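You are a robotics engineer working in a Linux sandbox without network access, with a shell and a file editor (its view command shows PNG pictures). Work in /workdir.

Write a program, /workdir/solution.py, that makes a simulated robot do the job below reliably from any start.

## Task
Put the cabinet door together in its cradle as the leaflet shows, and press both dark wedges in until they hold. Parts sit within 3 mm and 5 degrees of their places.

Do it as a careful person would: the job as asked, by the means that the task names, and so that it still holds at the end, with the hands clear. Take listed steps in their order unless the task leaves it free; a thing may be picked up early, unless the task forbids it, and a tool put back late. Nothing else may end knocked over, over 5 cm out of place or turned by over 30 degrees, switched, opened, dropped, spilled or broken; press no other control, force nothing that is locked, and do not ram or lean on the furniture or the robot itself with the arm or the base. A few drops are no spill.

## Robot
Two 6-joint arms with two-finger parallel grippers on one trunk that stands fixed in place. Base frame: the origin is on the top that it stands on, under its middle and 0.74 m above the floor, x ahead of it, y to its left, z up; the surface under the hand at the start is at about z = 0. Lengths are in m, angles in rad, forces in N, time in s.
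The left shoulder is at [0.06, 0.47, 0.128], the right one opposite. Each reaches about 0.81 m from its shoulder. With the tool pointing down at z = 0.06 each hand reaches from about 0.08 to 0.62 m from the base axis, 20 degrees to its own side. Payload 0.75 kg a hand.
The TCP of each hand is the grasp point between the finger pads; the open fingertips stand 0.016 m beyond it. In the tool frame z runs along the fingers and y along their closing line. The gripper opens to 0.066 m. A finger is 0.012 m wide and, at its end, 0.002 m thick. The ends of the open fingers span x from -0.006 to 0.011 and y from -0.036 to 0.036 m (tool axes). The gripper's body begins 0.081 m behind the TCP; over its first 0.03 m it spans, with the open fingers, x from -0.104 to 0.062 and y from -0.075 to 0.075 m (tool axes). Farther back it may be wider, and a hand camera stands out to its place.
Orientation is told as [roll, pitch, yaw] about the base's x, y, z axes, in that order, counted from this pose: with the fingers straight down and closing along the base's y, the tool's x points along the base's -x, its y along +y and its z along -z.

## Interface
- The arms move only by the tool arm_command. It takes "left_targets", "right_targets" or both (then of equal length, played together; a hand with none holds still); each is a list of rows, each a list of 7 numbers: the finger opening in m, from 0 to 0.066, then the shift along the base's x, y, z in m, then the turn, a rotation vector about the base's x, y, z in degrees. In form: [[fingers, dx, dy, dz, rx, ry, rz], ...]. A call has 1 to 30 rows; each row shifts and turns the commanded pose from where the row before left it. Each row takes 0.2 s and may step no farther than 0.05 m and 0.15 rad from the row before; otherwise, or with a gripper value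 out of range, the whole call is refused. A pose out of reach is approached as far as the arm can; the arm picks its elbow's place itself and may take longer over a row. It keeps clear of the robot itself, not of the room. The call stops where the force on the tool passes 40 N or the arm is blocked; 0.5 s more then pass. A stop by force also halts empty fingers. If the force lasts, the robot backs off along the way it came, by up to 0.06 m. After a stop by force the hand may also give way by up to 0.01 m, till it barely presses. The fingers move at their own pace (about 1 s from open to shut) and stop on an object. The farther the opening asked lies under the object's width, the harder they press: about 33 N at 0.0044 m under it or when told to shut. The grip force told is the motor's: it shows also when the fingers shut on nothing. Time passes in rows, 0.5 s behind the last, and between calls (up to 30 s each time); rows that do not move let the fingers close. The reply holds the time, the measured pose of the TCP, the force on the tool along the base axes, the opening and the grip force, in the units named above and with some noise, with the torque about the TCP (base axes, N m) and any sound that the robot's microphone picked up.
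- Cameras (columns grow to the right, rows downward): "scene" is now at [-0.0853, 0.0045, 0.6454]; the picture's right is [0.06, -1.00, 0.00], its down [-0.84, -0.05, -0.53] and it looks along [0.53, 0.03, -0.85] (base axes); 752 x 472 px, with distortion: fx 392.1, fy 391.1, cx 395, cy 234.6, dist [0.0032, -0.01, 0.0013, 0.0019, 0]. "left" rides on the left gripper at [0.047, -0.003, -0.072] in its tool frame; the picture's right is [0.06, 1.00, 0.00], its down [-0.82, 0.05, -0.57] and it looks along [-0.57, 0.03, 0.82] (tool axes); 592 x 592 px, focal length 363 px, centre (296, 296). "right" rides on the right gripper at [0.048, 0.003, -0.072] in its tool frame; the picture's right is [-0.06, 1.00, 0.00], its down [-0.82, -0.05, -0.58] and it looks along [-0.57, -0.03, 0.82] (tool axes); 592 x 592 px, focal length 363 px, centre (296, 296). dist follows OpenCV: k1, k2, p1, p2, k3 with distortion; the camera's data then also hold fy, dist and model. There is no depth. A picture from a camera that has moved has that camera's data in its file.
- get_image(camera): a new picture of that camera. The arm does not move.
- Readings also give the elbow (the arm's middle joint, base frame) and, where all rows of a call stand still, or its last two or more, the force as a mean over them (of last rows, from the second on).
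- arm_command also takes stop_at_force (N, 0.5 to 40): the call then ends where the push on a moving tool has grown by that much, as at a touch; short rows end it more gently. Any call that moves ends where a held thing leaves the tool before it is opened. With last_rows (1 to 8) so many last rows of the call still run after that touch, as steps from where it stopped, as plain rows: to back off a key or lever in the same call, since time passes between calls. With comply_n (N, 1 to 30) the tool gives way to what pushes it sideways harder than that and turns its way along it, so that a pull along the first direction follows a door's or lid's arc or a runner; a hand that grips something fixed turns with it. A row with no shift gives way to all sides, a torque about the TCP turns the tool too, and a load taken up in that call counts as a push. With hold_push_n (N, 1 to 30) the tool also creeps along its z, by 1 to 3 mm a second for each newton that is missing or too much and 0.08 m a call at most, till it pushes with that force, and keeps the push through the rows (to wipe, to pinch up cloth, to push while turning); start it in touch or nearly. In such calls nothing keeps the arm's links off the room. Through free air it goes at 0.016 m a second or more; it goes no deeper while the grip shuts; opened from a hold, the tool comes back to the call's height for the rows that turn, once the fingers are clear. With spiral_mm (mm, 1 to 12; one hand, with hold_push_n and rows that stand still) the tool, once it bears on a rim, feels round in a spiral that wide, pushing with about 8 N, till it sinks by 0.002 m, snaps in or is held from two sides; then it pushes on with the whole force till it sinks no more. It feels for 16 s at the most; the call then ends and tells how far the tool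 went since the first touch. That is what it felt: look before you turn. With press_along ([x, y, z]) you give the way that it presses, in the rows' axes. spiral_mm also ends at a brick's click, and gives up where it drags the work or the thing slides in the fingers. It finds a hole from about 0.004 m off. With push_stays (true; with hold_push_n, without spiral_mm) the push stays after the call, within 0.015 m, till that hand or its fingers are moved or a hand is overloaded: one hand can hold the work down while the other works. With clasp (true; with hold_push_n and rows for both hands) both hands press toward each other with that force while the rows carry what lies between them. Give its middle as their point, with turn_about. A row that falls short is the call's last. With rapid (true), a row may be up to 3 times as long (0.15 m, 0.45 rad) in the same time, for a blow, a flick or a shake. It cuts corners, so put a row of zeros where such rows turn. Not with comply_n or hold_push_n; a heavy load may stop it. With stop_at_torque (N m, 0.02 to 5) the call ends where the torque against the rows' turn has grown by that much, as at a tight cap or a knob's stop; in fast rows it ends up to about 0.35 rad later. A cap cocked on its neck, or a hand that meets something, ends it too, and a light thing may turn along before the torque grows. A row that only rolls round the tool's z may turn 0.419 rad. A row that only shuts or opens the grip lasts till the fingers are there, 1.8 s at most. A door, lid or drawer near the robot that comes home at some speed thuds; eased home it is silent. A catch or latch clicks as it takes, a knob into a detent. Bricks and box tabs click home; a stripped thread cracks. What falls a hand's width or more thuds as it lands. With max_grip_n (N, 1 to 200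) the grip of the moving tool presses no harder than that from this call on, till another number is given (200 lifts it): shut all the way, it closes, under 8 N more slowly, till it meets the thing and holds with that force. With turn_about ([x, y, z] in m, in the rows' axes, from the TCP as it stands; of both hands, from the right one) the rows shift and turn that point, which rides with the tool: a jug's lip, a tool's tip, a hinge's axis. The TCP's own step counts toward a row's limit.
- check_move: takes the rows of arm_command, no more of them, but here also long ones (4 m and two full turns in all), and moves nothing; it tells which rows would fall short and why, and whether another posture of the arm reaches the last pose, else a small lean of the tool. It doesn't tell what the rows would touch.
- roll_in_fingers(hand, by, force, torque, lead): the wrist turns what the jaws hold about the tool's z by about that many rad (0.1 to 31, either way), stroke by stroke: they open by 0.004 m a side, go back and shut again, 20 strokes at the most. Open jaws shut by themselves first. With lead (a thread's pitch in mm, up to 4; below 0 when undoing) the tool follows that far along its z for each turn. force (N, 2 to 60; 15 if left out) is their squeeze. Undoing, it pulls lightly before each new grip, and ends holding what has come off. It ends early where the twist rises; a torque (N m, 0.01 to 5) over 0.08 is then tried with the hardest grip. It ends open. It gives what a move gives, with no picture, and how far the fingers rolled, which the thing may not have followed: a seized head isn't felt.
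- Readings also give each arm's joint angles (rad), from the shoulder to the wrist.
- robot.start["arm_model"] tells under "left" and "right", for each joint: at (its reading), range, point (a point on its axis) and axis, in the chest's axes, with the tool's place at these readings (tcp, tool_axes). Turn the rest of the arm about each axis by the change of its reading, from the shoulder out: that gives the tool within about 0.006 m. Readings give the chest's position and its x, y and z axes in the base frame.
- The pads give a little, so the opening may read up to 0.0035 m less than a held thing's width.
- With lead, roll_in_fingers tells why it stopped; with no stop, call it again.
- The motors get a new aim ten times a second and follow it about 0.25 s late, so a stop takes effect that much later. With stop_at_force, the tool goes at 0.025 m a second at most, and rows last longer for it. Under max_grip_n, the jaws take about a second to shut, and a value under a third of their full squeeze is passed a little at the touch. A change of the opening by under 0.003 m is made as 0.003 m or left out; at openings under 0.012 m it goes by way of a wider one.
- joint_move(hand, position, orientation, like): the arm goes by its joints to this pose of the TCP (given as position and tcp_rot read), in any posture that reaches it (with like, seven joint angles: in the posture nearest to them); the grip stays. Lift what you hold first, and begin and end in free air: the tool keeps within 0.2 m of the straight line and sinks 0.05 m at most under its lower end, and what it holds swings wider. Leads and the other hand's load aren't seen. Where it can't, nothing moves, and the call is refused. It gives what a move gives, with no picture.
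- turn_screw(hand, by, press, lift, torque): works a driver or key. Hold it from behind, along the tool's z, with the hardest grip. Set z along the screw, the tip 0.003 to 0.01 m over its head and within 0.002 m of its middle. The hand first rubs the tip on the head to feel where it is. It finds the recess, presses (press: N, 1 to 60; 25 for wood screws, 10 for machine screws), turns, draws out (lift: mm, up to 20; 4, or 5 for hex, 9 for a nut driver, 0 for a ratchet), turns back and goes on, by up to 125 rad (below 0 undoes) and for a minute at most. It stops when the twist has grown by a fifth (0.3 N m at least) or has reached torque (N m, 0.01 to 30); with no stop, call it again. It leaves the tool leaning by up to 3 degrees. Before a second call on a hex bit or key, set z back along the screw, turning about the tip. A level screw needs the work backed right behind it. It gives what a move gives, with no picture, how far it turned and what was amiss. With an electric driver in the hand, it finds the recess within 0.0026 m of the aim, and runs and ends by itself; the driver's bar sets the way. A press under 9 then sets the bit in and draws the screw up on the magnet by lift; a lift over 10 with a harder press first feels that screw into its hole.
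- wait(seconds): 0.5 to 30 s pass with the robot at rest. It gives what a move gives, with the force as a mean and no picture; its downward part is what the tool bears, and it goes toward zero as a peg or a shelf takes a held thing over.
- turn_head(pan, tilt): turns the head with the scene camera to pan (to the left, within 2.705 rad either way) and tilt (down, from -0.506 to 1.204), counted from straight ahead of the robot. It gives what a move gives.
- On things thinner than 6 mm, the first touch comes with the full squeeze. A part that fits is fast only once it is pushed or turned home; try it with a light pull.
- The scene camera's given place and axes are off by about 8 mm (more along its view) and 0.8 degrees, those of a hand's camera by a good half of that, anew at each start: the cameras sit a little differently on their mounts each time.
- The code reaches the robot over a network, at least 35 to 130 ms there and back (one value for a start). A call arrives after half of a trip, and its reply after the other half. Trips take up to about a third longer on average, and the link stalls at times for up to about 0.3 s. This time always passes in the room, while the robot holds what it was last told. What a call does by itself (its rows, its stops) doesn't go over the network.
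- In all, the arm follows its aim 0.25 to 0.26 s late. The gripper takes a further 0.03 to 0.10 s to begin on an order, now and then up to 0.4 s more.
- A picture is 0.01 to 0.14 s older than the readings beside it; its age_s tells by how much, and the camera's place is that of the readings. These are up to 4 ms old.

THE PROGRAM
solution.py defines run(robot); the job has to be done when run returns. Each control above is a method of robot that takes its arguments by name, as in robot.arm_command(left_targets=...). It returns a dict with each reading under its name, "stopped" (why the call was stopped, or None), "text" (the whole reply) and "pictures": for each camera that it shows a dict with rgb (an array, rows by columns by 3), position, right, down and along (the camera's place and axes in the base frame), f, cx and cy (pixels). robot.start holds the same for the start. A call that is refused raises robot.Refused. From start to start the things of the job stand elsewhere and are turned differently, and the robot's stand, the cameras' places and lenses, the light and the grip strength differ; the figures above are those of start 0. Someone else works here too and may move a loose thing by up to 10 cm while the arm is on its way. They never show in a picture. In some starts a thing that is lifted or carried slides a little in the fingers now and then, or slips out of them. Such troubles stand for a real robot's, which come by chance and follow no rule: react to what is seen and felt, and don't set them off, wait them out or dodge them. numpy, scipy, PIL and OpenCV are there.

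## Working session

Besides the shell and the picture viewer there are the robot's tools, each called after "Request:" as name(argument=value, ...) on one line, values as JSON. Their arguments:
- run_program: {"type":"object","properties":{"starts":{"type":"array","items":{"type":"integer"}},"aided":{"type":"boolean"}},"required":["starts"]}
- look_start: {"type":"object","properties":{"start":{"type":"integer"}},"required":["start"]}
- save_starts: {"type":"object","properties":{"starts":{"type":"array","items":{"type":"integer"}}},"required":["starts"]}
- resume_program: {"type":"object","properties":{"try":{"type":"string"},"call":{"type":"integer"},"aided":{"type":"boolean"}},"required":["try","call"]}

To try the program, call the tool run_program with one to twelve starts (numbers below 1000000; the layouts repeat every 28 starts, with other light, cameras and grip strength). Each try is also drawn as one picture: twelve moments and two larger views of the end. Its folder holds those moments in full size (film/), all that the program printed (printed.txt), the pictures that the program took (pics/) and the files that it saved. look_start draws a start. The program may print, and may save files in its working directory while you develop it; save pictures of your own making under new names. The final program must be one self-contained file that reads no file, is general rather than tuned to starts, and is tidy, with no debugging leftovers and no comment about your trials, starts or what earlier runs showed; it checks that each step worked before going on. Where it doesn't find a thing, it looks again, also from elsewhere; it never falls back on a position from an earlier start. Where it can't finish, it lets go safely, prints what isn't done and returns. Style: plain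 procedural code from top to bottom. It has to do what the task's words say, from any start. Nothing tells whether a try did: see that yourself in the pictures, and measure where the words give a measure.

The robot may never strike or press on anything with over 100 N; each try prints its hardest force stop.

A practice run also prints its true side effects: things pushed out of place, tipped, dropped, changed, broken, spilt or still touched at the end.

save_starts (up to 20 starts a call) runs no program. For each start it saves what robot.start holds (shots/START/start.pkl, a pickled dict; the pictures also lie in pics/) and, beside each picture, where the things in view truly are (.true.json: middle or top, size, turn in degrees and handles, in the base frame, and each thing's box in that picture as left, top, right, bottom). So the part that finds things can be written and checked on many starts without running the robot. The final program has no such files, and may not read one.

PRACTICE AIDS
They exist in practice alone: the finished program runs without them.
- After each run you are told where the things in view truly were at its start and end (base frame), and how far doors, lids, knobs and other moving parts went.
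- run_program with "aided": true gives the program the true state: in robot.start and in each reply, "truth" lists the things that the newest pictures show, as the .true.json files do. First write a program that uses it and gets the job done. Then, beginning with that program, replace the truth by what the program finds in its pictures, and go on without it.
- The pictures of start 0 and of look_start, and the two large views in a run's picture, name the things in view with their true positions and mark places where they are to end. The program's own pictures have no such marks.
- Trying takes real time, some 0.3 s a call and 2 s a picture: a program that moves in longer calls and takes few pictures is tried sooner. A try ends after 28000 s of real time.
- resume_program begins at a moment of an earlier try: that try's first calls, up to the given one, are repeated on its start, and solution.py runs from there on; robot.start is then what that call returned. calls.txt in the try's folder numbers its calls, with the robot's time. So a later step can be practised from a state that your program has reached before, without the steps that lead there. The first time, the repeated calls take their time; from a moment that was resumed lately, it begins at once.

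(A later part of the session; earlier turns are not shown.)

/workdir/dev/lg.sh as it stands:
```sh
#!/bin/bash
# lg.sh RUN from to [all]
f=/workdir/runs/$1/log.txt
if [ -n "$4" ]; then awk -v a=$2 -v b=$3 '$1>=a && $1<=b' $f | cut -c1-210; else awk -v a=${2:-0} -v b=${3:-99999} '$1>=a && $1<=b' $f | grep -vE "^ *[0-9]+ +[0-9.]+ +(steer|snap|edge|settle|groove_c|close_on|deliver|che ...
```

```bash
cd /workdir && cat src/a_base.py src/b_kin.py src/c_shapes.py
```

```text
"""Puts the cabinet door together in its cradle and presses the two wedges in.

The cradle and the racks are found first. Every later picture is fitted to
their edges, which calibrates both arms as the work goes on. Each part is then
found, picked up, measured in the hand, handed over where that gives a better
hold, steered into its place and checked there.

Poses are 4 x 4 matrices in the base frame. A part's own axes are x through
its thickness, y along the door and z upward, as it sits in the finished door.
"""
import itertools

import cv2
import numpy as np
from scipy.spatial import ConvexHull
from scipy.spatial.transform import Rotation

HANDS = ("left", "right")
OTHER = {"left": "right", "right": "left"}
OPEN = 0.066


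# ---------------------------------------------------------------- poses

def rotation(vector):
    return cv2.Rodrigues(np.asarray(vector, float))[0]


def pose(axes=np.eye(3), place=(0, 0, 0)):
    """A pose, or an array of poses for an array of axes."""
    result = np.zeros(np.shape(axes)[:-2] + (4, 4))
    result[..., :3, :3], result[..., :3, 3], result[..., 3, 3] = axes, place, 1
    return result


def shift(x=0.0, y=0.0, z=0.0):
    return pose(place=(x, y, z))


def turn(x=0.0, y=0.0, z=0.0):
    return pose(rotation((x, y, z)))


def inverse(frame):
    return pose(frame[:3, :3].T, -frame[:3, :3].T @ frame[:3, 3])


def apply(frame, points):
    return np.asarray(points) @ frame[:3, :3].T + frame[:3, 3]


def nudged(frame, change):
    """The frame shifted by change[:3] and turned about its origin by change[3:]."""
    return pose(rotation(change[3:]) @ frame[:3, :3], frame[:3, 3] + change[:3])


def difference(goal, frame):
    """The change that nudges frame onto goal."""
    spin = Rotation.from_matrix(goal[:3, :3] @ frame[:3, :3].T).as_rotvec()
    return np.r_[goal[:3, 3] - frame[:3, 3], spin]


def length(vector):
    return float(np.linalg.norm(vector))


def unit(vector):
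    return np.asarray(vector, float) / length(vector)


def spread_of(place, angle):
    """Covariance of a pose that is known to so many metres and radians."""
    return np.diag(np.r_[np.ones(3) * place, np.ones(3) * angle] ** 2)


def carried_to(origin, point):
    """Maps a small change of a body, told at origin, to the same change told at point."""
    result = np.eye(6)
    result[:3, 3:] = np.cross(np.eye(3), point - origin).T
    return result


# ---------------------------------------------------------------- arms

SIDE = {"left": -1.0, "right": 1.0}
SHOULDER = {"left": np.array([0.06, 0.47, 0.128]), "right": np.array([0.06, -0.47, 0.128])}
UPPER_ARM = np.array([0.06, 0.0, 0.3])
FOREARM, WRIST = 0.3, 0.1997
JOINT_AXIS = (2, 1, 1, 2, 1, 2)
LOWEST = np.array([-2.95, -1.7, 0.42, -2.95, -1.75, -2.95])
HIGHEST = np.array([2.95, 1.15, 3.0, 2.95, 2.12, 2.95])
RESERVE = 0.06          # how far a move that has begun may take a joint beyond these limits
TOOL_DOWN = np.diag([-1.0, 1.0, -1.0])

# An arm's errors: its base (shift, turn), its six joint zeros, its camera's mount (shift, turn).
ERROR_SPREAD = np.r_[[0.010] * 3, [0.015] * 3, 0.01, 0.012, 0.012, 0.045, 0.035, 0.045,
                     [0.005] * 3, [0.008] * 3]
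NO_ERRORS = np.zeros(18)


def about(axis, angles):
    """Rotations about one of the three axes, for an array of angles."""
    result = np.zeros(np.shape(angles) + (3, 3))
    i, j = (axis + 1) % 3, (axis + 2) % 3
    result[..., axis, axis] = 1
    result[..., i, i] = result[..., j, j] = np.cos(angles)
    result[..., j, i] = np.sin(angles)
    result[..., i, j] = -np.sin(angles)
    return result


def links(hand, joints, errors):
    """Axes and origins of the six links; the last one has its origin at the TCP."""
    joints = np.asarray(joints) + errors[6:12]
    axes = rotation(errors[3:6])
    origin = SHOULDER[hand] + errors[:3] + np.zeros(joints.shape[:-1] + (3,))
    all_axes, origins = [], []
    for k, axis in enumerate(JOINT_AXIS):
        if k == 2:
            origin = origin + axes @ UPPER_ARM
        if k in (3, 5):
            origin = origin + axes[..., 2] * (FOREARM if k == 3 else WRIST)
        axes = axes @ about(axis, joints[..., k] * (SIDE[hand] if axis == 2 else 1))
        all_axes.append(axes)
        origins.append(origin)
    return all_axes, origins


def tool_pose(hand, joints, errors):
    axes, origins = links(hand, joints, errors)
    return pose(axes[5], origins[5])


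def postures(hand, tools, errors, beyond=0.0):
    """Joint readings for an array of tool poses, with the wrist either way round; NaN if none is within the limits."""
    base = rotation(errors[3:6])
    wrist = (tools[..., :3, 3] - WRIST * tools[..., :3, 2] - SHOULDER[hand] - errors[:3]) @ base
    upper, lean = length(UPPER_ARM), np.arctan2(UPPER_ARM[0], UPPER_ARM[2])
    reach = np.linalg.norm(wrist, axis=-1)
    reach = np.where((reach < upper + FOREARM - 0.004) & (reach > 0.1), reach, np.nan)
    waist = np.arctan2(wrist[..., 1], wrist[..., 0])
    rise = (np.arctan2(np.hypot(wrist[..., 0], wrist[..., 1]), wrist[..., 2])
            - np.arccos((upper ** 2 + reach ** 2 - FOREARM ** 2) / (2 * upper * reach)))
    bend = np.arccos((reach ** 2 - upper ** 2 - FOREARM ** 2) / (2 * upper * FOREARM))
    rest = np.swapaxes(base @ about(2, waist) @ about(1, rise + bend), -1, -2) @ tools[..., :3, :3]
    result = []
    for way in (1, -1):
        joints = np.stack([
            SIDE[hand] * waist, rise - lean, bend + lean,
            SIDE[hand] * np.arctan2(way * rest[..., 1, 2], way * rest[..., 0, 2]),
            way * np.arccos(np.clip(rest[..., 2, 2], -1, 1)),
            SIDE[hand] * np.arctan2(way * rest[..., 2, 1], -way * rest[..., 2, 0])], -1) - errors[6:12]
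        joints[~((joints > LOWEST - beyond) & (joints < HIGHEST + beyond)).all(-1)] = np.nan
        result.append(joints)
    return np.array(result)


def joint_slopes(hand, axes, origins, point):
    """How a frame at this point of the hand shifts and turns with each joint."""
    lines = np.array([axes[k][:, axis] * (SIDE[hand] if axis == 2 else 1) for k, axis in enumerate(JOINT_AXIS)])
    return np.c_[np.cross(lines, point - np.array(origins)), lines].T


def camera_model(arm, joints):
    """The hand camera's pose at these readings, and how it changes with the arm's errors."""
    hand, errors = arm["hand"], arm["errors"]
    axes, origins = links(hand, joints, errors)
    camera = pose(axes[5], origins[5]) @ nudged(arm["mount"], errors[12:])
    slope = np.zeros((6, 18))
    slope[:, :6] = carried_to(origins[0], camera[:3, 3])
    slope[:, 6:12] = joint_slopes(hand, axes, origins, camera[:3, 3])
    slope[:3, 12:15] = slope[3:, 15:] = axes[5]
    return camera, slope


def calibrate(arm):
    """Fits the arm's errors to all the camera poses that its pictures have given."""
    for round_ in range(5):
        weight = np.diag(ERROR_SPREAD ** -2.0)
        pull = -weight @ arm["errors"]
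        for joints, seen, trust in arm["sightings"]:
            camera, slope = camera_model(arm, joints)
            miss = difference(seen, camera)
            trust = trust / (1 + (miss @ trust @ miss / 60 if round_ > 1 else 0))
            weight += slope.T @ trust @ slope
            pull += slope.T @ trust @ miss
        arm["doubt"] = np.linalg.inv(weight)
        arm["errors"] = arm["errors"] + arm["doubt"] @ pull


# ---------------------------------------------------------------- shapes

UNKNOWN, TABLE, GREY, WOOD, RED, BROWN, WHITE, PAPER, ROBOT = range(9)
TABLE_AREA = np.array([[-0.12, -0.57], [0.74, 0.59]])

PITCH = 0.15            # from one mortise to the next
STILE_TOP = 0.057       # of the lower stile
RAIL_BODY, RAIL_END = 0.06, 0.104
RAIL_HEIGHT = STILE_TOP + RAIL_BODY
PANEL_HEIGHT = 0.116
UPPER_HEIGHT = RAIL_HEIGHT + RAIL_BODY + 0.0225
DOOR_TOP = UPPER_HEIGHT + 0.0225
WEDGE_END, WEDGE_HEAD, WEDGE_THICKNESS = 0.024, 0.012, 0.0074
RAILS = ("rail", "end rail", "middle rail")


def on_table(points, margin=0.0):
    return ((points[:, :2] > TABLE_AREA[0] + margin) & (points[:, :2] < TABLE_AREA[1] - margin)).all(1)


def box(x0, x1, y0, y1, z0, z1):
    """Corners of a box given in millimetres."""
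    return np.unique([[x, y, z] for x in (x0, x1) for y in (y0, y1) for z in (z0, z1)], axis=0) / 1000


def block(x, y, z0, z1):
    return box(-x, x, -y, y, z0, z1)


def slotted(x, y, z0, z1, slot, ends, floor=None):
    """A bar along y with slots through it, between pairs of ends, and perhaps a groove."""
    ends = [-y, *ends, y]
    return ([box(-x, -slot, -y, y, z0, z1), box(slot, x, -y, y, z0, z1)]
            + [box(-slot, slot, a, b, *(floor or (z0, z1))) for a, b in zip(ends[::2], ends[1::2])])


def drum(radius, z0, z1, x=0.0):
    angles = (np.arange(8) + 0.5) * np.pi / 4
    return np.array([[x + radius * np.cos(a), radius * np.sin(a), z]
                     for a in angles for z in (z0, z1)]) / 1000


def solid_of(solids, material, dots=()):
    """What the ray caster needs of a union of convex solids."""
    planes = [np.unique(np.round(ConvexHull(solid).equations, 6) + 0.0, axis=0) for solid in solids]
    most = max(map(len, planes))
    corners = np.vstack(solids)
    return {"solids": solids, "material": material, "dots": np.reshape(dots, (-1, 3)) / 1000,
            "planes": np.array([np.vstack([p] + [p[:1]] * (most - len(p))) for p in planes]),
            "low": corners.min(0), "high": corners.max(0),
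            "boxes": np.array([[solid.min(0), solid.max(0)] for solid in solids])}


def within(shape, points, margin=0.0):
    planes = shape["planes"]
    return ((np.einsum("sfk,pk->psf", planes[..., :3], points) + planes[..., 3]).max(2) < margin).any(1)


def shape_of(solids, material, dots=()):
    """A solid with points along its edges, for fitting, and over its skin, for finding."""
    shape = solid_of(solids, material, dots)
    points, ways = [], []
    for solid, planes in zip(solids, shape["planes"]):
        planes = np.unique(planes, axis=0)
        on = np.abs(solid @ planes[:, :3].T + planes[:, 3]) < 3e-6
        for i, j in zip(*np.triu_indices(len(solid), 1)):
            span = length(solid[i] - solid[j])
            if (on[i] & on[j]).sum() >= 2 and span > 0.003:
                count = max(2, round(min(span, np.sqrt(span * 0.03)) / 0.002))
                steps = 0.0008 + (span - 0.0016) * (np.arange(count) + 0.5) / count
                way = (solid[i] - solid[j]) / span
                points.append(solid[j] + steps[:, None] * way)
                ways.append(np.tile(way, (count, 1)))
    points, ways = np.vstack(points), np.vstack(ways)
    across = np.cross(ways, [0.53, 0.31, 0.79])
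    across /= np.linalg.norm(across, axis=1)[:, None]
    buried = sum(within(shape, points + 1e-4 * (np.cos(a) * across + np.sin(a) * np.cross(ways, across)))
                 for a in (np.arange(48) + 0.37) * np.pi / 24)
    true_edge = (np.abs(buried - 24) > 1.5) & (buried < 47)
    ring = np.array([[np.cos(a), np.sin(a), 0] for a in np.arange(10) * np.pi / 5])
    shape["points"] = np.vstack([points[true_edge]] + [dot + 0.0038 * ring for dot in shape["dots"]])
    shape["ways"] = np.vstack([ways[true_edge]] + [np.cross([0, 0, 1], ring)] * len(shape["dots"]))
    rim = 0.004 + 0.1 * np.median(shape["high"] - shape["low"])
    cloud = np.random.default_rng(0).uniform(shape["low"] - rim, shape["high"] + rim, (12000, 3))
    shape["skin"] = cloud[within(shape, cloud) & ~within(shape, cloud, -0.004)][:120]
    shape["halo"] = cloud[within(shape, cloud, rim) & ~within(shape, cloud, 0.003)][:120]
    return shape


def rail_solids(core):
    """A rail whose wood between the two lips spans core; the rest is groove."""
    tenons = [np.vstack([block(3.75, 13.5, 60 * end, 101.2 * end), block(1.85, 11.6, 104 * end, 104 * end)])
              for end in (-1, 1)]
    lips = [box(4 * face, 10 * face, -22.5, 22.5, -60, 60) for face in (-1, 1)]
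    return lips + [box(-4, 4, *core, -60, 60)] + tenons


def make_shapes():
    mortises = [middle + side for middle in (-150, 0, 150) for side in (-13.75, 13.75)]
    cradle = [box(-36, -10, -220, 220, 0, 36), box(10, 36, -220, 220, 0, 36), block(10, 200, 0, 12),
              box(-10, 10, 200, 220, 0, 36), box(-10, 10, -220, -200, 0, 36)]
    rail_rack = slotted(25, 105, 0, 46.4, 4.1, [m + s for m in (-75, 0, 75) for s in (-14, 14)])
    panel_rack = slotted(75, 55, 0, 49, 61, [-40.3, -23.7, 23.7, 40.3])
    panel = [np.vstack([block(3.4, 56.5, -64, 64), block(0.6, 60.5, -68, 68)]),
             np.vstack([block(3.4, 49.2, -56.7, 56.7), block(8, 32.5, -40, 40)])]
    leaflet = np.vstack([block(96, 210, 0, 0), box(60, 66, -210, 210, 265, 265)])
    return {
        "cradle": shape_of(cradle, GREY, [(x, y, 36) for x in (-24, 24) for y in (-190, 0, 190)]),
        "lower stile": shape_of(slotted(10, 200, 12, 57, 4, mortises, (12, 48)), WOOD),
        "rail rack": shape_of([solid[:, [1, 0, 2]] for solid in rail_rack], WOOD),
        "panel rack": shape_of([solid[:, [1, 0, 2]] for solid in panel_rack], WOOD),
        "wedge block": shape_of([block(17, 45, 0, 21)], WOOD),
        "leaflet": shape_of([leaflet], PAPER),
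        "racks": shape_of([block(10, 200, 36, 57), box(-85, 125, 275, 325, 0, 46),
                           box(-5, 105, -405, -255, 0, 49), box(-82, -48, -355, -265, 0, 21)], WOOD),
        "rail": shape_of(rail_solids((-22.5, 22.5)), WOOD),
        "end rail": shape_of(rail_solids((-22.5, 13.5)), WOOD),
        "middle rail": shape_of(rail_solids((-13.5, 13.5)), WOOD),
        "panel": shape_of(panel, RED),
        "upper stile": shape_of(slotted(10, 200, -22.5, 22.5, 4, [-174.3, *mortises[1:5], 174.3],
                                        (-13.5, 22.5)), WOOD),
        "wedge": shape_of([np.vstack([block(3.7, 6, 24, 24), block(3.7, 3, -24, -24)])], BROWN),
        "finger": solid_of([np.vstack([box(2, 8, -0.5, 3, 17, 17), box(-26, 28, 4, 25, -46, -53),
                                       box(-21, 22, 4, 26, -76, -76)])], ROBOT),
        "gripper": solid_of([box(-22, 23, -76, 76, -101, -74), box(-39, 23, -20, 20, -136, -74),
                             box(39, 63, -11, 11, -93, -72), box(-130, -39, -24, 28, -140, -92)], ROBOT),
        "wrist": solid_of([block(26, 28, -25, 66)], ROBOT),
        "forearm": solid_of([block(30, 45, -35, 90), block(20, 22, 90, 190), block(27, 35, 190, 320)], ROBOT),
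        "upper arm": solid_of([block(32, 55, -35, 70), block(20, 22, 70, 310),
                               box(-20, 90, -45, 45, 268, 332)], ROBOT),
        "arm base": solid_of([drum(112, 0, 12), drum(62, 0, 150), box(-230, 0, -60, 60, 0, 70)], ROBOT),
        "pole": solid_of([drum(50, 0, 45), block(35, 30, 45, 130),
                          np.vstack([block(22, 20, 130, 130), box(-170, -120, -20, 20, 420, 420)])], ROBOT),
        "head": solid_of([box(-200, -40, -80, 80, 440, 720)], ROBOT),
        "foot": solid_of([drum(60, 0, 55)], ROBOT),         # the robot won't let a hand come nearer to the pole's foot
        "plinth": solid_of([drum(112, 0, 78)], ROBOT),      # nor to its own arm's base
    }


SHAPES = make_shapes()

# The jig: where its racks are first looked for beside the cradle, and where they hold the panels and wedges.
CRADLE = {"cradle": (0, 0), "lower stile": (0, 0)}
RACKS = {"rail rack": (0.02, 0.30), "panel rack": (0.05, -0.33), "wedge block": (-0.065, -0.31)}
JIG = {**CRADLE, **RACKS}
STOCK = {"panel 1": ("panel rack", (-0.031, 0, 0.074)), "panel 2": ("panel rack", (0.033, 0, 0.074)),
         "wedge 1": ("wedge block", (0, 0.022, 0.028)), "wedge 2": ("wedge block", (0, -0.022, 0.028))}
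POLE = [(SHAPES["pole"], pose())]


def base_of(arm):
    return SHAPES["arm base"], shift(*SHOULDER[arm["hand"]][:2] + arm["errors"][:2])


def hand_bodies(tool, opening):
    finger = shift(y=opening / 2)
    return [(SHAPES["finger"], tool @ finger), (SHAPES["finger"], tool @ np.diag([1, -1, 1, 1]) @ finger),
            (SHAPES["gripper"], tool)]


def arm_bodies(arm, joints=None):
    """The arm, as it stands now or in the given posture, as shapes with their poses."""
    axes, origins = links(arm["hand"], arm["joints"] if joints is None else joints, arm["errors"])
    limbs = [(SHAPES[name], pose(axes[k], origins[k])) for name, k in (("wrist", 4), ("forearm", 2), ("upper arm", 1))]
    return hand_bodies(pose(axes[5], origins[5]), arm["width"]) + limbs + [base_of(arm)]
```

```bash
cd /workdir && sed -n 1,100p src/d_see.py; cat src/e_plan.py; sed -n 1,60p src/g_find.py
```

```text
# ---------------------------------------------------------------- pictures

def cast(bodies, eye, rays):
    """Depth, material, surface normal and body number of what each ray meets first."""
    depth = np.where(rays[:, 2] < -1e-6, -eye[2] / np.minimum(rays[:, 2], -1e-6), 9.0)
    material = np.where((depth < 5) & on_table(eye + rays * depth[:, None]), TABLE, UNKNOWN)
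    normal = np.tile([0.0, 0.0, 1.0], (len(rays), 1))
    owner = np.full(len(rays), -1)
    for number, (shape, frame) in enumerate(bodies):
        start, ways = (eye - frame[:3, 3]) @ frame[:3, :3], rays @ frame[:3, :3] + 1e-12
        one, two = (shape["low"] - start) / ways, (shape["high"] - start) / ways
        near, far = np.minimum(one, two).max(1), np.maximum(one, two).min(1)
        met = np.nonzero((near <= far) & (far > 0) & (near < depth))[0]
        if not len(met):
            continue
        planes = shape["planes"]
        slope = (ways[met] @ planes[..., :3].reshape(-1, 3).T).reshape(len(met), *planes.shape[:2])
        slope[np.abs(slope) < 1e-12] = 1e-12
        cuts = -(planes[..., :3] @ start + planes[..., 3]) / slope
        entries = np.where(slope < 0, cuts, -9)
        face, entry = entries.argmax(2), entries.max(2)
        entry[(entry > np.where(slope > 0, cuts, 9).min(2)) | (entry <= 0)] = 99
        solid = entry.argmin(1)
        rows = np.nonzero(entry.min(1) < depth[met])[0]
        met, solid = met[rows], solid[rows]
        depth[met], material[met], owner[met] = entry[rows, solid], shape["material"], number
        normal[met] = planes[solid, face[rows, solid], :3] @ frame[:3, :3].T
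        for dot in shape["dots"]:
            material[met[np.linalg.norm(start + ways[met] * depth[met, None] - dot, axis=1) < 0.0038]] = WHITE
    return depth, material, normal, owner


def view_of(picture):
    """A picture without lens distortion, with its camera's told pose."""
    rgb, focus = picture["rgb"], picture["f"]
    centre = np.array([picture["cx"], picture["cy"]]) - 0.5
    if picture.get("dist") is not None:
        lens = np.array([[focus, 0, centre[0]], [0, picture.get("fy", focus), centre[1]], [0, 0, 1]])
        ideal = np.array([[focus, 0, centre[0]], [0, focus, centre[1]], [0, 0, 1]])
        maps = cv2.initUndistortRectifyMap(lens, np.array(picture["dist"], float), None, ideal,
                                           rgb.shape[1::-1], cv2.CV_32FC1)
        rgb = cv2.remap(rgb, *maps, cv2.INTER_CUBIC, borderMode=cv2.BORDER_REPLICATE)
    u, _, v = np.linalg.svd(np.array([picture["right"], picture["down"], picture["along"]]).T)
    return {"image": cv2.GaussianBlur(rgb.astype(np.float32), (0, 0), 0.6), "focus": focus, "centre": centre,
            "size": np.array(rgb.shape[1::-1]), "pose": pose(u @ v, picture["position"]), "robot": []}


def project(view, points):
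    seen = (points - view["pose"][:3, 3]) @ view["pose"][:3, :3]
    return seen[..., :2] / np.maximum(seen[..., 2:], 1e-4) * view["focus"] + view["centre"], seen[..., 2]


def rays_of(view, pixels):
    return np.c_[(pixels - view["centre"]) / view["focus"], np.ones(len(pixels))] @ view["pose"][:3, :3].T


def robot_in(view):
    """The robot's parts that may block this view. A hand rides with its own camera."""
    return view["robot"] + [(shape, view["pose"] @ frame) for shape, frame in view.get("own hand", ())]


def look_through(view, bodies, pixels):
    return cast(bodies + robot_in(view), view["pose"][:3, 3], rays_of(view, pixels))


def in_frame(view, pixels, depth):
    return (depth > 0.02) & ((pixels > 3) & (pixels < view["size"] - 4)).all(-1)


def colours_at(view, pixels):
    column, row = np.clip(np.round(pixels).astype(int), 0, view["size"] - 1).T
    return view["image"][row, column]


def table_colour(view, bodies):
    """Logarithm of the bare table's colour in this view, or None if too little of it shows."""
    pixels = np.mgrid[8:view["size"][0]:16, 8:view["size"][1]:16].reshape(2, -1).T.astype(float)
    colours = np.log(colours_at(view, pixels[look_through(view, bodies, pixels)[1] == TABLE]) + 4)
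    if len(colours) < 80:
        return None
    warmth, light = colours[:, 0] - colours[:, 2], colours.mean(1)
    alike = (np.abs(warmth - warmth[:, None]) < 0.07) & (np.abs(light - light[:, None]) < 0.15)
    return np.median(colours[alike[alike.sum(1).argmax()]], 0)


# Per material: least and most warmth and redness against the table's colour, and its brightness.
LOOKS = np.array([[-9, 9, -9, 9, 0.5], [-0.3, 0.11, -9, 9, 0.62], [0.06, 0.36, -9, 9, 0.42],
                  [0.37, 9, -9, 0.145, 0.85], [0.6, 9, 0.17, 9, 0.55], [0.45, 9, 0.125, 0.23, 0.3],
                  [0.05, 0.45, -9, 9, 1.1], [0.07, 0.36, -9, 9, 1.1], [-9, 9, -9, 9, 0.15]])


def off_colour(view, colours, material):
    """How far these colours lie outside the material's range; not above zero if within it."""
    tint = np.log(colours + 4) - view["table"]
    warmth = tint[..., 0] - tint[..., 2]
    redness = tint[..., 0] - tint[..., 1] - 0.33 * warmth
    looks = np.moveaxis(LOOKS[material], -1, 0)
    glare = np.where(colours[..., 0] > 247, 0.3, 0.0)
    return np.maximum(np.maximum(looks[0] - warmth - glare, warmth - looks[1]),
                      np.maximum(looks[2] - redness - glare, redness - looks[3]))
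# ---------------------------------------------------------------- room to move

# Balls that cover the arm, as x, y, z and radius in millimetres in each link's frame.
FINGER_BALLS = np.array([
    (3, 1, 15, 1.5), (7, 1, 15, 1.5), (0, 2.5, 8, 2.5), (9, 2.5, 8, 2.5), (-2, 4, 0, 3.7), (10, 4, 0, 3.7),
    (-5, 6, -10, 5.5), (12, 6, -10, 5.5), (-9, 8.5, -22, 7.5), (14, 8.5, -22, 7.5), (-13, 11, -35, 10),
    (16, 11, -35, 10), (-14, 14, -50, 13), (15, 14, -50, 13), (-10, 15, -66, 13), (10, 15, -66, 13)]) / 1000
PALM_BALLS = np.array(
    [(x, y, -88, 16) for x in (-10, 10) for y in (-64, -42, -20, 0, 20, 42, 64)]
    + [(51, 0, -82, 15), (32, 0, -85, 9), (-8, 0, -118, 32), (-60, 0, -125, 24), (-85, 2, -120, 30),
       (-108, 2, -112, 28)]) / 1000
LINK_BALLS = {1: np.array([(0, 0, z, 28) for z in (120, 165, 210, 255)] + [(20, 0, 300, 45)]) / 1000,
              2: np.array([(0, 0, z, r) for z, r in ((0, 52), (50, 50), (95, 40), (135, 28), (170, 28),
                                                     (205, 38), (245, 38))]) / 1000,
              4: np.array([(0, 0, 0, 42), (0, 0, 40, 32)]) / 1000}
LEVERS = np.array([0.6, 0.6, 0.5, 0.25, 0.3, 0.15])
PARKED = np.array([0.0, -0.6, 1.6, 0.0, 1.9, 0.0])
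ROOM = 0.022


def hand_balls(opening):
    finger = FINGER_BALLS + [0, opening / 2, 0, 0]
    return np.vstack([finger, finger * [1, -1, 1, 1], PALM_BALLS])


def gaps_to(bodies, centres, radii):
    """For each row of balls, their least distance from the bodies; at most about ROOM."""
    points, sizes = centres.reshape(-1, 3), np.broadcast_to(radii, centres.shape[:-1]).ravel()
    gaps = np.full(len(points), ROOM + 0.01)
    for shape, frame in bodies:
        local = (points - frame[:3, 3]) @ frame[:3, :3]
        near = np.nonzero(np.maximum(shape["low"] - local, local - shape["high"]).max(1) - sizes < gaps)[0]
        if len(near):
            local = local[near]
            outside = np.maximum(shape["boxes"][:, 0] - local[:, None], local[:, None] - shape["boxes"][:, 1])
            to_box = np.linalg.norm(np.maximum(outside, 0), axis=2) + np.minimum(outside.max(2), 0)
            planes = shape["planes"]
            to_planes = (np.tensordot(local, planes[..., :3], (1, 2)) + planes[..., 3]).max(2)
            gaps[near] = np.minimum(gaps[near], np.maximum(to_box, to_planes).min(1) - sizes[near])
    return gaps.reshape(centres.shape[:-1]).min(-1)


def placed_balls(axes, origin, balls):
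    return balls[:, :3] @ np.swapaxes(axes, -1, -2) + origin[..., None, :]


def room_for(arm, joints, bodies, opening, load=None, floor=0.0):
    """The least clearance of the arm and its load, from the bodies and from itself, in each posture."""
    axes, origins = links(arm["hand"], np.reshape(joints, (-1, 6)), arm["errors"])
    own = hand_balls(opening) if load is None else np.vstack([hand_balls(opening), load])
    hand = placed_balls(axes[5], origins[5], own)
    limbs = np.concatenate([placed_balls(axes[k], origins[k], balls) for k, balls in LINK_BALLS.items()], 1)
    sizes = np.vstack(list(LINK_BALLS.values()))[:, 3]
    outer, outer_sizes = np.concatenate([hand, limbs[:, 5:]], 1), np.r_[own[:, 3], sizes[5:]]
    trunk = POLE + [(SHAPES["head"], pose()), (SHAPES["foot"], pose())]
    inner = np.linalg.norm(hand[:, :, None] - limbs[:, None, :-2], axis=3) - own[:, 3, None] - sizes[:-2]
    return np.min([gaps_to(bodies + trunk, outer, outer_sizes), gaps_to(bodies, limbs[:, :5], sizes[:5]),
                   gaps_to([base_of(arm), (SHAPES["plinth"], base_of(arm)[1])], outer, outer_sizes + 0.012),
                   (outer[..., 2] - outer_sizes).min(1) - floor, inner.min((1, 2)) + 0.015], 0)


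def load_balls(shape, grip):
    points = apply(grip, np.vstack([shape["skin"][:70], shape["points"][::len(shape["points"]) // 40 + 1]]))
    return np.c_[points, np.full(len(points), 0.002)]


def outreach(joints):
    """How far the wrist is ahead of the waist's axis. Near that axis the robot may choose to swing the waist round."""
    return (UPPER_ARM[0] * np.cos(joints[..., 1]) + UPPER_ARM[2] * np.sin(joints[..., 1])
            + FOREARM * np.sin(joints[..., 1] + joints[..., 2]))


def route(start, goal, room, spare, rng):
    """Postures that lead from start to goal with room to spare, or None. room(postures) tells the clearance."""
    ends = np.array([start, goal])
    at_ends = np.minimum(room(ends), spare) - 0.002
    lowest = np.r_[LOWEST[:2], 0.75, LOWEST[3:]]        # the elbow stays well bent

    def passable(one, two):
        path = np.linspace(one, two, 2 + int(np.abs(two - one) @ LEVERS / 0.025))
        if outreach(path).min() < min(0.08, outreach(ends).min() - 0.001):
            return False
        need = np.minimum((at_ends + 3.6 * spare * np.abs(path[:, None] - ends) @ LEVERS).min(1), spare)
        return all((room(path[part]) >= need[part]).all() for part in (np.s_[2::5], np.s_[:]) if len(path[part]))

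    trees, path = [[(start, None)], [(goal, None)]], [start, goal] if passable(start, goal) else None
    for attempt in range(900):
        if path:
            break
        grown, other = trees[attempt % 2], trees[1 - attempt % 2]
        aim = rng.uniform(np.maximum(ends.min(0) - 0.9, lowest), np.minimum(ends.max(0) + 0.9, HIGHEST))
        if attempt % 6 < 2:
            aim = grown[rng.integers(len(grown))][0] - rng.uniform(0, 0.4, 6) * [0, 1, 1, 0, 0, 0]
        parent = min(grown, key=lambda node: length((node[0] - aim) * LEVERS))
        stride = min(1.0, rng.uniform(0.04, 0.3) / (length((aim - parent[0]) * LEVERS) + 1e-9))
        node = (np.clip(parent[0] + stride * (aim - parent[0]), np.minimum(lowest, parent[0]), HIGHEST), parent)
        if not passable(parent[0], node[0]):
            continue
        grown.append(node)
        twin = min(other, key=lambda near: length((near[0] - node[0]) * LEVERS))
        if passable(node[0], twin[0]):
            path = []
            for branch in (twin, node) if attempt % 2 else (node, twin):
                path.reverse()
                while branch:
                    path.append(branch[0])
                    branch = branch[1]
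    if not path:
        return None
    short, at = [], 0
    while at < len(path) - 1:
        at = next(k for k in range(len(path) - 1, at, -1) if k == at + 1 or passable(path[at], path[k]))
        short.append(path[at])
    return short


def strain(joints):
    """A cost for postures near a stretched or folded elbow, a straight wrist or a joint's end."""
    return (4 * np.maximum(np.abs(joints[..., 2] - 1.6) - 0.85, 0) + 4 * np.maximum(0.45 - np.abs(joints[..., 4]), 0)
            + 2 * np.maximum(0.25 - np.minimum(joints - LOWEST, HIGHEST - joints), 0).sum(-1)
            + 0.05 * np.abs(joints[..., 3]))


def reachable(arm, tools):
    """For chains of tool poses (chains, poses, 4, 4): which of them the arm can follow, its joints, their strain."""
    joints = postures(arm["hand"], tools, arm["errors"])
    smooth = (np.abs(np.diff(joints, axis=2)) < 0.9).all((2, 3)) & np.isfinite(joints).all((2, 3))
    smooth &= ((np.abs(joints[..., 4]) > 0.15) & (joints[..., 2] > 0.6) & (outreach(joints) > 0.08)).all(2)
    way, chain = np.nonzero(smooth)
    return chain, joints[way, chain], strain(joints[way, chain]).max(1, initial=0)


# ---------------------------------------------------------------- grasps

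PINCH = np.array([0.003, 0.0, 0.008])       # the middle of the pads, in the tool's frame
FINGERTIP = np.array([0.005, 0.0, 0.017])
BACK_OFF = 0.045
SLACK = 0.01            # how much wider than a part the fingers must be able to open

# Per kind: the axis that the fingers close along, the width there, and the places to pinch, in millimetres.
PINCHES = {
    "rail": [(0, 20, [(0, y, z) for y in (-12, 0, 12) for z in range(-48, 49, 16)]),
             (1, 45, [(x, 0, z) for x in (-4, 0, 4) for z in range(-48, 49, 16)]),
             (1, 27, [(x, 0, z) for x in (-1.5, 1.5) for z in (-76, 76)])],
    "panel": [(0, 16, [(0, y, z) for y in (-20, -10, 0, 10, 20) for z in range(-28, 29, 14)])],
    "upper stile": [(0, 20, [(0, y, z) for y in (-24, -12, 0, 12, 24) for z in (-12, 0, 8, 14, 18)]),
                    (2, 45, [(x, y, 0) for x in (-1, 1) for y in (-20, -8, 8, 20)])],
    "wedge": [(0, 7.4, [(0, y, z) for y in (-6, -3, 0, 3, 6) for z in (-14, 0, 8, 14, 17, 19)]),
              (1, 9.5, [(x, 0, z) for x in (-6.5, 0, 6.5) for z in (-12, 2, 14)])],
}
OFF_CENTRE = {"rail": 6, "panel": 15, "upper stile": 30, "wedge": 6}        # cost for each metre
HALF_TURNS = [pose(), turn(z=np.pi), turn(y=np.pi), turn(x=np.pi)]
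SYMMETRIES = {"rail": HALF_TURNS, "middle rail": HALF_TURNS, "end rail": HALF_TURNS[::2], "panel": HALF_TURNS,
              "upper stile": HALF_TURNS[:2], "wedge": HALF_TURNS[:2]}


def make_grasps(kind):
    """Tool poses in the part's frame that hold it, with their widths and a cost for an unsure hold."""
    tools, widths, costs = [], [], []
    shape = SHAPES[kind]
    for axis, width, pinches in PINCHES[kind]:
        closing, first = np.eye(3)[axis], np.eye(3)[(axis + 1) % 3]
        for pinch in np.array(pinches) / 1000:
            for angle in np.radians(np.arange(0, 360, 7.5 if kind == "wedge" else 15)):
                along = rotation(closing * angle) @ first
                shallow = max(0.0, 0.008 - np.delete(shape["high"] - np.abs(pinch), axis).min())
                for line in (closing, -closing):
                    axes = np.array([np.cross(line, along), line, along]).T
                    tools.append(pose(axes, pinch - axes @ PINCH))
                    widths.append(width / 1000)
                    costs.append(length(pinch[:2] if kind == "upper stile" else pinch)
                                 * OFF_CENTRE[kind] + 100 * shallow + (width == 27))
    tools, widths, costs = np.array(tools), np.array(widths), np.array(costs)
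    clear = np.zeros(len(tools), bool)
    for width in np.unique(widths):
        balls, these = hand_balls(width + SLACK), tools[widths == width]
        clear[widths == width] = gaps_to([(shape, pose())], placed_balls(these[:, :3, :3], these[:, :3, 3], balls),
                                         balls[:, 3]) > 0.0032
    return tools[clear], widths[clear], costs[clear]


GRASPS = {kind: make_grasps(kind) for kind in PINCHES}
GRASPS["end rail"] = GRASPS["middle rail"] = GRASPS["rail"]


def hands_apart(tools, width, tool, other_width):
    """Clearance between hands at these poses and one more hand, as the first come in and shut and it lets go."""
    gaps = []
    for back, slack, other_back, other_slack in ((BACK_OFF, 0.016, 0, 0), (0.02, 0.016, 0, 0), (0, 0.016, 0, 0),
                                                 (0, 0, 0, 0), (0, 0, 0, 0.012), (0, 0, 0.02, 0.012)):
        moved, balls = tools @ shift(z=-back), hand_balls(min(OPEN, width + slack))
        gaps.append(gaps_to(hand_bodies(tool @ shift(z=-other_back), other_width + other_slack),
                            placed_balls(moved[:, :3, :3], moved[:, :3, 3], balls), balls[:, 3]))
    return np.min(gaps, 0)

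# ---------------------------------------------------------------- finding the work

ABOVE_ALL, ABOVE_PARTS = 0.27, 0.12         # how high the hands keep while things are not yet found
LOOSE = {"leaflet": "leaflet", "upper stile": "upper stile", "rail 1": "rail", "rail 2": "rail", "rail 3": "rail"}


def lens_of(view):
    return {key: view[key] for key in ("focus", "centre", "size")}


def begin(robot):
    job = {"robot": robot, "rng": np.random.default_rng(0), "things": {}, "arms": {}, "floor": ABOVE_ALL,
           "pressed": None, "scene": None, "table": {camera: [] for camera in ("scene", *HANDS)},
           "scene lens": lens_of(view_of(robot.start["pictures"]["scene"]))}
    for hand in HANDS:
        view = view_of(robot.start["pictures"][hand])
        arm = {"hand": hand, "errors": NO_ERRORS, "doubt": np.diag(ERROR_SPREAD ** 2), "sightings": [],
               "opening": OPEN, "held": None, "lens": lens_of(view), "failed": []}
        read_arm(arm, robot.start)
        arm["mount"] = inverse(tool_of(arm)) @ view["pose"]
        arm["lead"] = sag(arm, arm["joints"])
        arm["aim"] = arm["joints"] + arm["lead"]
        job["arms"][hand] = arm
    return job


def stock_of(rack, frame):
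    """The panels or wedges that belong in this rack, with their poses there."""
    return {name: frame @ shift(*offset) for name, (holder, offset) in STOCK.items() if holder == rack}


def jig_things(frame):
    """The cradle at this pose, with its racks and what stands in them."""
    things = {name: {"kind": name, "pose": frame @ shift(*offset), "state": "fixed"} for name, offset in JIG.items()}
    for rack in RACKS:
        for name, place in stock_of(rack, things[rack]["pose"]).items():
            things[name] = {"kind": name.split()[0], "pose": place, "state": "loose"}
    return things


def fit_jig(job, view, frame, count):
    """Fits a view to the first count things of the jig. Gives how well they match, and the camera's pose in the jig."""
    bodies = bodies_of({"things": jig_things(frame)})
    fixed, stock = bodies[:count], bodies[len(JIG):] * (count == len(JIG))
    found = {"pose": view["pose"]}
    for doubt in (spread_of(0.012, 0.025), spread_of(0.004, 0.008)):
        found = fit_camera(view, fixed, stock, found["pose"], doubt, job["rng"])
    for _ in range(4 if found["support"] > 0.6 else 0):
        doubt = np.linalg.inv(found["weight"] / 20 + np.linalg.inv(spread_of(0.01, 0.02)))
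        found = fit_camera(view, fixed, stock, found["pose"], doubt, job["rng"])
    return found["support"] * (found["count"] > 30 * count), inverse(frame) @ found["pose"]


def gone(job, name, view):
    """Whether the bare table shows where this thing should be."""
    thing = job["things"][name]
    points = apply(thing["pose"], SHAPES[thing["kind"]]["skin"])
    points = points[showing(view, points, bodies_of(job, name))]
    return len(points) > 30 and (off_colour(view, colours_at(view, project(view, points)[0]), TABLE) <= 0).mean() > 0.3
```

```bash
cd /workdir && export OMP_NUM_THREADS=1 OPENBLAS_NUM_THREADS=1 && awk 'length>120' src/*.py; cat dev/fk.sh; for r in 048 049 050 051; do stat -c '%y %n' runs/${r}_start*/printed.txt | sort | sed -n '1p;$p' | cut -c12-19,36-; done; cat runs/048_start*/printed.txt | grep calls; dev/lg.sh 048_start238 380 520 | head -70
```

```text
#!/bin/bash
# fk.sh "a b c" "d e f"
cd /workdir; export OMP_NUM_THREADS=1 OPENBLAS_NUM_THREADS=1
(timeout 570 python dev/fake.py $1 > v/f1.txt 2>&1 &  timeout 570 python dev/fake.py $2 > v/f2.txt 2>&1; wait); cat v/f1.txt v/f2.txt | sed -E 's/\| cpu ([0-9]+).*/|\1/; s/ 14 pen-?0.00//; s/ -?0\.[0-9][0-9] ([0-9.]+)\]/ \1]/g' | cut -c1-330 | tail -n 45
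07:27:04 runs/048_start240/printed.txt
07:34:31 runs/048_start238/printed.txt
08:02:48 runs/049_start255/printed.txt
08:13:01 runs/049_start256/printed.txt
08:37:33 runs/050_start263/printed.txt
08:40:33 runs/050_start260/printed.txt
09:04:54 runs/051_start266/printed.txt
09:19:49 runs/051_start272/printed.txt
calls 970 clock 1129 real 1327 cpu 172
calls 1012 clock 1142 real 1435 cpu 187
calls 1254 clock 1536 real 1650 cpu 282
calls 913 clock 1059 real 1282 cpu 160
calls 907 clock 987 real 1239 cpu 147
calls 1054 clock 1256 real 1567 cpu 260
calls 1063 clock 1233 real 1569 cpu 252
calls 1010 clock 1216 real 1438 cpu 171
calls 991 clock 1154 real 1423 cpu 169
calls 899 clock 997 real 1261 cpu 177
calls 1102 clock 1292 real 1565 cpu 226
calls 1006 clock 1164 real 1368 cpu 176
390 refit panel 1 1 389:s0.85 w0.29 n51 moved [-0.3 1.2 -0.9|-0.7 0.1 -0.2] seat [0.1 1.7 17.3|-1.3 0.5 -0.1]
398 refit panel 1 1 396:s0.88 w0.44 n158 moved [0.0 0.3 -3.8|0.4 0.1 -0.2] seat [0.0 0.3 0.4|0.4 0.1 -0.2]
407 take_one ['panel 2']
407 pick panel 2 right clx ap[ 0.  -0.3 -1. ] pin[0 0 0] cost 1.8
413 refit panel 2 1 412:s0.77 w0.38 n27 413:s0.95 w0.57 n100 moved [-0.3 -0.0 -0.3|-0.2 0.7 -0.0] [ 402.67 -395.78   73.73]
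423 -> width 0.0154
427 refit panel 2 1 426:s0.93 w0.50 n42 427:s0.85 w0.57 n51 moved [0.2 0.5 0.3|-0.1 -0.2 -0.5] [ 401.15 -395.06  136.06]
427 hand_over to left clx ap[-0.  -0.5  0.9] pin[  0 -10 -28]
435 refit panel 2 1 434:s0.85 w0.60 n31 435:s0.86 w0.45 n18 moved [0.4 0.4 -0.0|-0.4 -0.1 -0.1] [ 242.79 -121.29  292.53]
443 refit panel 2 1 443:s0.77 w0.63 n57 moved [0.6 0.9 0.4|-0.2 -0.0 0.1] [ 243.13 -120.24  290.88]
450 -> width 0.0154
455 refit panel 2 1 454:s0.88 w0.54 n54 455:s0.77 w0.52 n23 moved [-0.2 0.0 -0.1|0.4 0.3 0.1] [ 244.02 -121.84  289.36]
458 put panel 2 left seat [318.63   8.97 116.  ] cost 0.2
459 TEST DROP
460 TEXT heard: thud
460 TROUBLE test drop
478 recall panel 2
478 -> False
478 find 
478 find panel
478 -> score 0.74 s0.85 w0.37 n105 [ 438.18 -177.03    7.52]
478 -> None
480 take_one ['panel 2']
480 drag panel 2
483 feel_down 
492 -> [ 438.8  -175.42   14.93]
509 recall panel 2
509 -> loose
511 take_one ['panel 2']
511 drag panel 2
514 feel_down 
```

```bash
cd /workdir && export OMP_NUM_THREADS=1 OPENBLAS_NUM_THREADS=1 && dev/lg.sh 048_start238 509 1300 | grep -vE "feel_down|-> \[|recall|-> loose|take_one" | head -90; ls runs/048_start238/film | head -20; ls runs/048_start238/*.png runs/048_start238/ck*
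```

```text
511 drag panel 2
541 drag panel 2
572 drag panel 2
600 drag panel 2
631 drag panel 2
663 drag panel 2
663 TROUBLE the panel lies where the fingers can't take it
677 drag panel 2
677 TROUBLE the panel lies where the fingers can't take it
691 drag panel 2
691 TROUBLE the panel lies where the fingers can't take it
705 drag panel 2
705 TROUBLE the panel lies where the fingers can't take it
719 drag panel 2
719 TROUBLE the panel lies where the fingers can't take it
735 drag panel 2
735 TROUBLE the panel lies where the fingers can't take it
749 drag panel 2
749 TROUBLE the panel lies where the fingers can't take it
763 drag panel 2
763 TROUBLE the panel lies where the fingers can't take it
775 -> placed
787 -> False
787 find 
787 find panel
787 -> score 0.89 s0.86 w0.43 n158 [ 441.01 -249.5     6.88]
787 -> None
789 drag panel 2
817 drag panel 2
848 -> False
848 find 
848 find panel
848 -> score 1.00 s0.90 w0.41 n254 [ 437.04 -229.32    7.44]
848 -> None
850 drag panel 2
880 -> False
880 find 
880 find panel
880 -> score 0.94 s0.96 w0.40 n245 [ 437.33 -229.78    7.49]
880 -> None
882 drag panel 2
882 TROUBLE the panel lies where the fingers can't take it
896 drag panel 2
896 TROUBLE the panel lies where the fingers can't take it
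908 -> placed
918 -> placed
918 push_home panel 2
928 refit panel 2 1 925:s0.53 w0.15 n179 moved [0.6 4.0 -2.5|1.3 -0.5 0.2] seat [0.6 4.0 2.0|1.3 -0.5 0.2]
939 press [8] moved [-2.0 -2.6 -7.5|-0.9 0.6 0.3] F [-1.  0.  1.] off [ -2.   -0.5 -22.1]
940 press [10] moved [-0.2 -1.9 -13.4|-0.9 0.5 -0.1] F [1. 1. 1.] off [ -2.4  -2.7 -35.4]
941 press [14] moved [0.6 -0.2 -15.2|-0.1 -0.1 -0.0] F [-1.  1.  1.] off [ -1.8  -2.9 -50.6]
942 press [15] moved [1.1 1.2 -11.0|0.5 -0.1 -0.1] F [0. 1. 9.] off [ -0.6  -1.6 -61.7]
943 press [15] moved [0.6 1.9 -1.1|0.9 -0.9 0.3] F [ 1.  3. 16.] off [  0.3   0.6 -62.8]
944 press [4] moved [-0.0 0.8 0.3|0.5 -0.3 0.0] F [1. 5. 9.] off [  0.3   1.5 -62.5]
949 refit panel 2 -1 947:s0.41 w0.11 n170 moved [0.0 0.0 0.0|0.0 0.0 0.0] seat [0.0 0.0 1.0|0.0 0.0 0.0]
949 TROUBLE the panel is not where it was
964 -> False
964 find 
964 find panel
964 -> score 0.97 s0.88 w0.45 n207 [ 437.32 -229.76    7.28]
964 -> None
966 drag panel 2
966 TROUBLE the panel lies where the fingers can't take it
980 drag panel 2
980 TROUBLE the panel lies where the fingers can't take it
994 drag panel 2
994 TROUBLE the panel lies where the fingers can't take it
1008 drag panel 2
1008 TROUBLE the panel lies where the fingers can't take it
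1022 drag panel 2
1022 TROUBLE the panel lies where the fingers can't take it
1036 drag panel 2
1036 TROUBLE the panel lies where the fingers can't take it
1048 -> placed
1060 -> False
1060 find 
1060 find panel
1060 -> score 0.97 s0.78 w0.45 n160 [ 437.39 -229.97    6.88]
1060 -> None
1062 drag panel 2
1091 -> False
1091 find 
1091 find panel
1091 -> score 1.02 s0.94 w0.43 n263 [ 446.17 -239.44    7.35]
1091 -> None
1093 drag panel 2
1093 TROUBLE the panel lies where the fingers can't take it
1107 drag panel 2
1107 TROUBLE the panel lies where the fingers can't take it
1121 drag panel 2
00_0s.png
01_551s.png
02_894s.png
03_1076s.png
04_1216s.png
05_1268s.png
06_1357s.png
07_1412s.png
08_1465s.png
09_1485s.png
10_1516s.png
11_1536s.png
runs/048_start238/ck_0055.pkl
runs/048_start238/ck_0076.pkl
runs/048_start238/ck_0121.pkl
runs/048_start238/ck_0150.pkl
runs/048_start238/ck_0196.pkl
runs/048_start238/ck_0224.pkl
runs/048_start238/ck_0310.pkl
runs/048_start238/ck_0340.pkl
runs/048_start238/ck_0398.pkl
runs/048_start238/ck_0427.pkl
runs/048_start238/ck_0460.pkl
runs/048_start238/ck_0496.pkl
runs/048_start238/ck_0526.pkl
runs/048_start238/ck_0557.pkl
runs/048_start238/ck_0585.pkl
runs/048_start238/ck_0616.pkl
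runs/048_start238/ck_0646.pkl
runs/048_start238/ck_0663.pkl
runs/048_start238/ck_0677.pkl
runs/048_start238/ck_0691.pkl
runs/048_start238/ck_0705.pkl
runs/048_start238/ck_0719.pkl
runs/048_start238/ck_0735.pkl
runs/048_start238/ck_0749.pkl
runs/048_start238/ck_0763.pkl
runs/048_start238/ck_0787.pkl
runs/048_start238/ck_0802.pkl
runs/048_start238/ck_0833.pkl
runs/048_start238/ck_0865.pkl
runs/048_start238/ck_0882.pkl
runs/048_start238/ck_0896.pkl
runs/048_start238/ck_0918.pkl
runs/048_start238/ck_0949.pkl
runs/048_start238/ck_0966.pkl
runs/048_start238/ck_0980.pkl
runs/048_start238/ck_0994.pkl
runs/048_start238/ck_1008.pkl
runs/048_start238/ck_1022.pkl
runs/048_start238/ck_1036.pkl
runs/048_start238/ck_1060.pkl
runs/048_start238/ck_1077.pkl
runs/048_start238/ck_1093.pkl
runs/048_start238/ck_1107.pkl
runs/048_start238/ck_1121.pkl
runs/048_start238/ck_1139.pkl
runs/048_start238/ck_1153.pkl
runs/048_start238/ck_1167.pkl
runs/048_start238/ck_1181.pkl
runs/048_start238/ck_1197.pkl
runs/048_start238/ck_1211.pkl
runs/048_start238/ck_1225.pkl
runs/048_start238/ck_1239.pkl
runs/048_start238/ck_1254.pkl
runs/048_start238/film.png
```

```bash
cd /workdir && export OMP_NUM_THREADS=1 OPENBLAS_NUM_THREADS=1 && grep -hB1 -E "^ *[0-9]+ +[0-9.]+ +-> placed" runs/04[6-8]_*/log.txt runs/05*/log.txt | grep recall | awk '{print $4,$5}' | sort | uniq -c; for f in runs/04[0-8]_*/log.txt runs/05*/log.txt; do grep -HB1 -E "^ *[0-9]+ +[0-9.]+ +-> placed" $f | grep recall | sed -E 's#runs/##; s#/log.txt-# #' | awk '{print $1,$2,$5,$6}'; done > v/placed.txt; cat v/placed.txt | tr '\n' ';'; dev/lg.sh 051_start272 663 694 a
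```

```text
      2 panel 1
      5 panel 2
      1 rail 2
      1 wedge 1
048_start236 845 wedge 1;048_start238 775 panel 2;048_start238 908 panel 2;048_start238 918 panel 2;048_start238 1048 panel 2;048_start239 487 panel 1;048_start241 410 panel 1;048_start244 324 rail 2;051_start272 681 panel 2; 663  892.0    STOPPED joint_move stopped (left hand): the held thing left the tool; the commanded pose is now the measured one
 663  892.0    TEXT heard: thud
 663  892.0  TROUBLE the panel slipped out of the hand
 667  896.4  snap scene s0.93 n243 [-0.0 -0.0 0.0|-0.0 -0.0 0.0] 
 672  902.9  snap left s0.82 n146 [-0.2 0.2 0.0|-0.1 0.0 -0.1] 
 679  911.6  snap right s0.85 n242 [0.1 -0.3 0.2|0.0 -0.1 -0.0] 
 681  914.6  recall panel 2
 681  914.6   -> placed
 683  916.1  snap scene s0.93 n232 [-0.0 -0.0 -0.0|-0.0 0.0 0.0] 
 686  919.4  snap left s0.87 n282 [-0.4 -0.1 -0.1|-0.0 0.1 0.0] 
 691  926.1  snap right s0.93 n224 [0.1 -0.0 -0.2|-0.1 -0.0 0.1] 
 693  929.7  recall panel 2
 693  929.7   -> False
 693  929.7  find 
 693  929.7   find panel
 693  929.7    -> score 0.93 s0.80 w0.38 n243 [377.43  12.71  22.15]
 693  929.7   -> None
```

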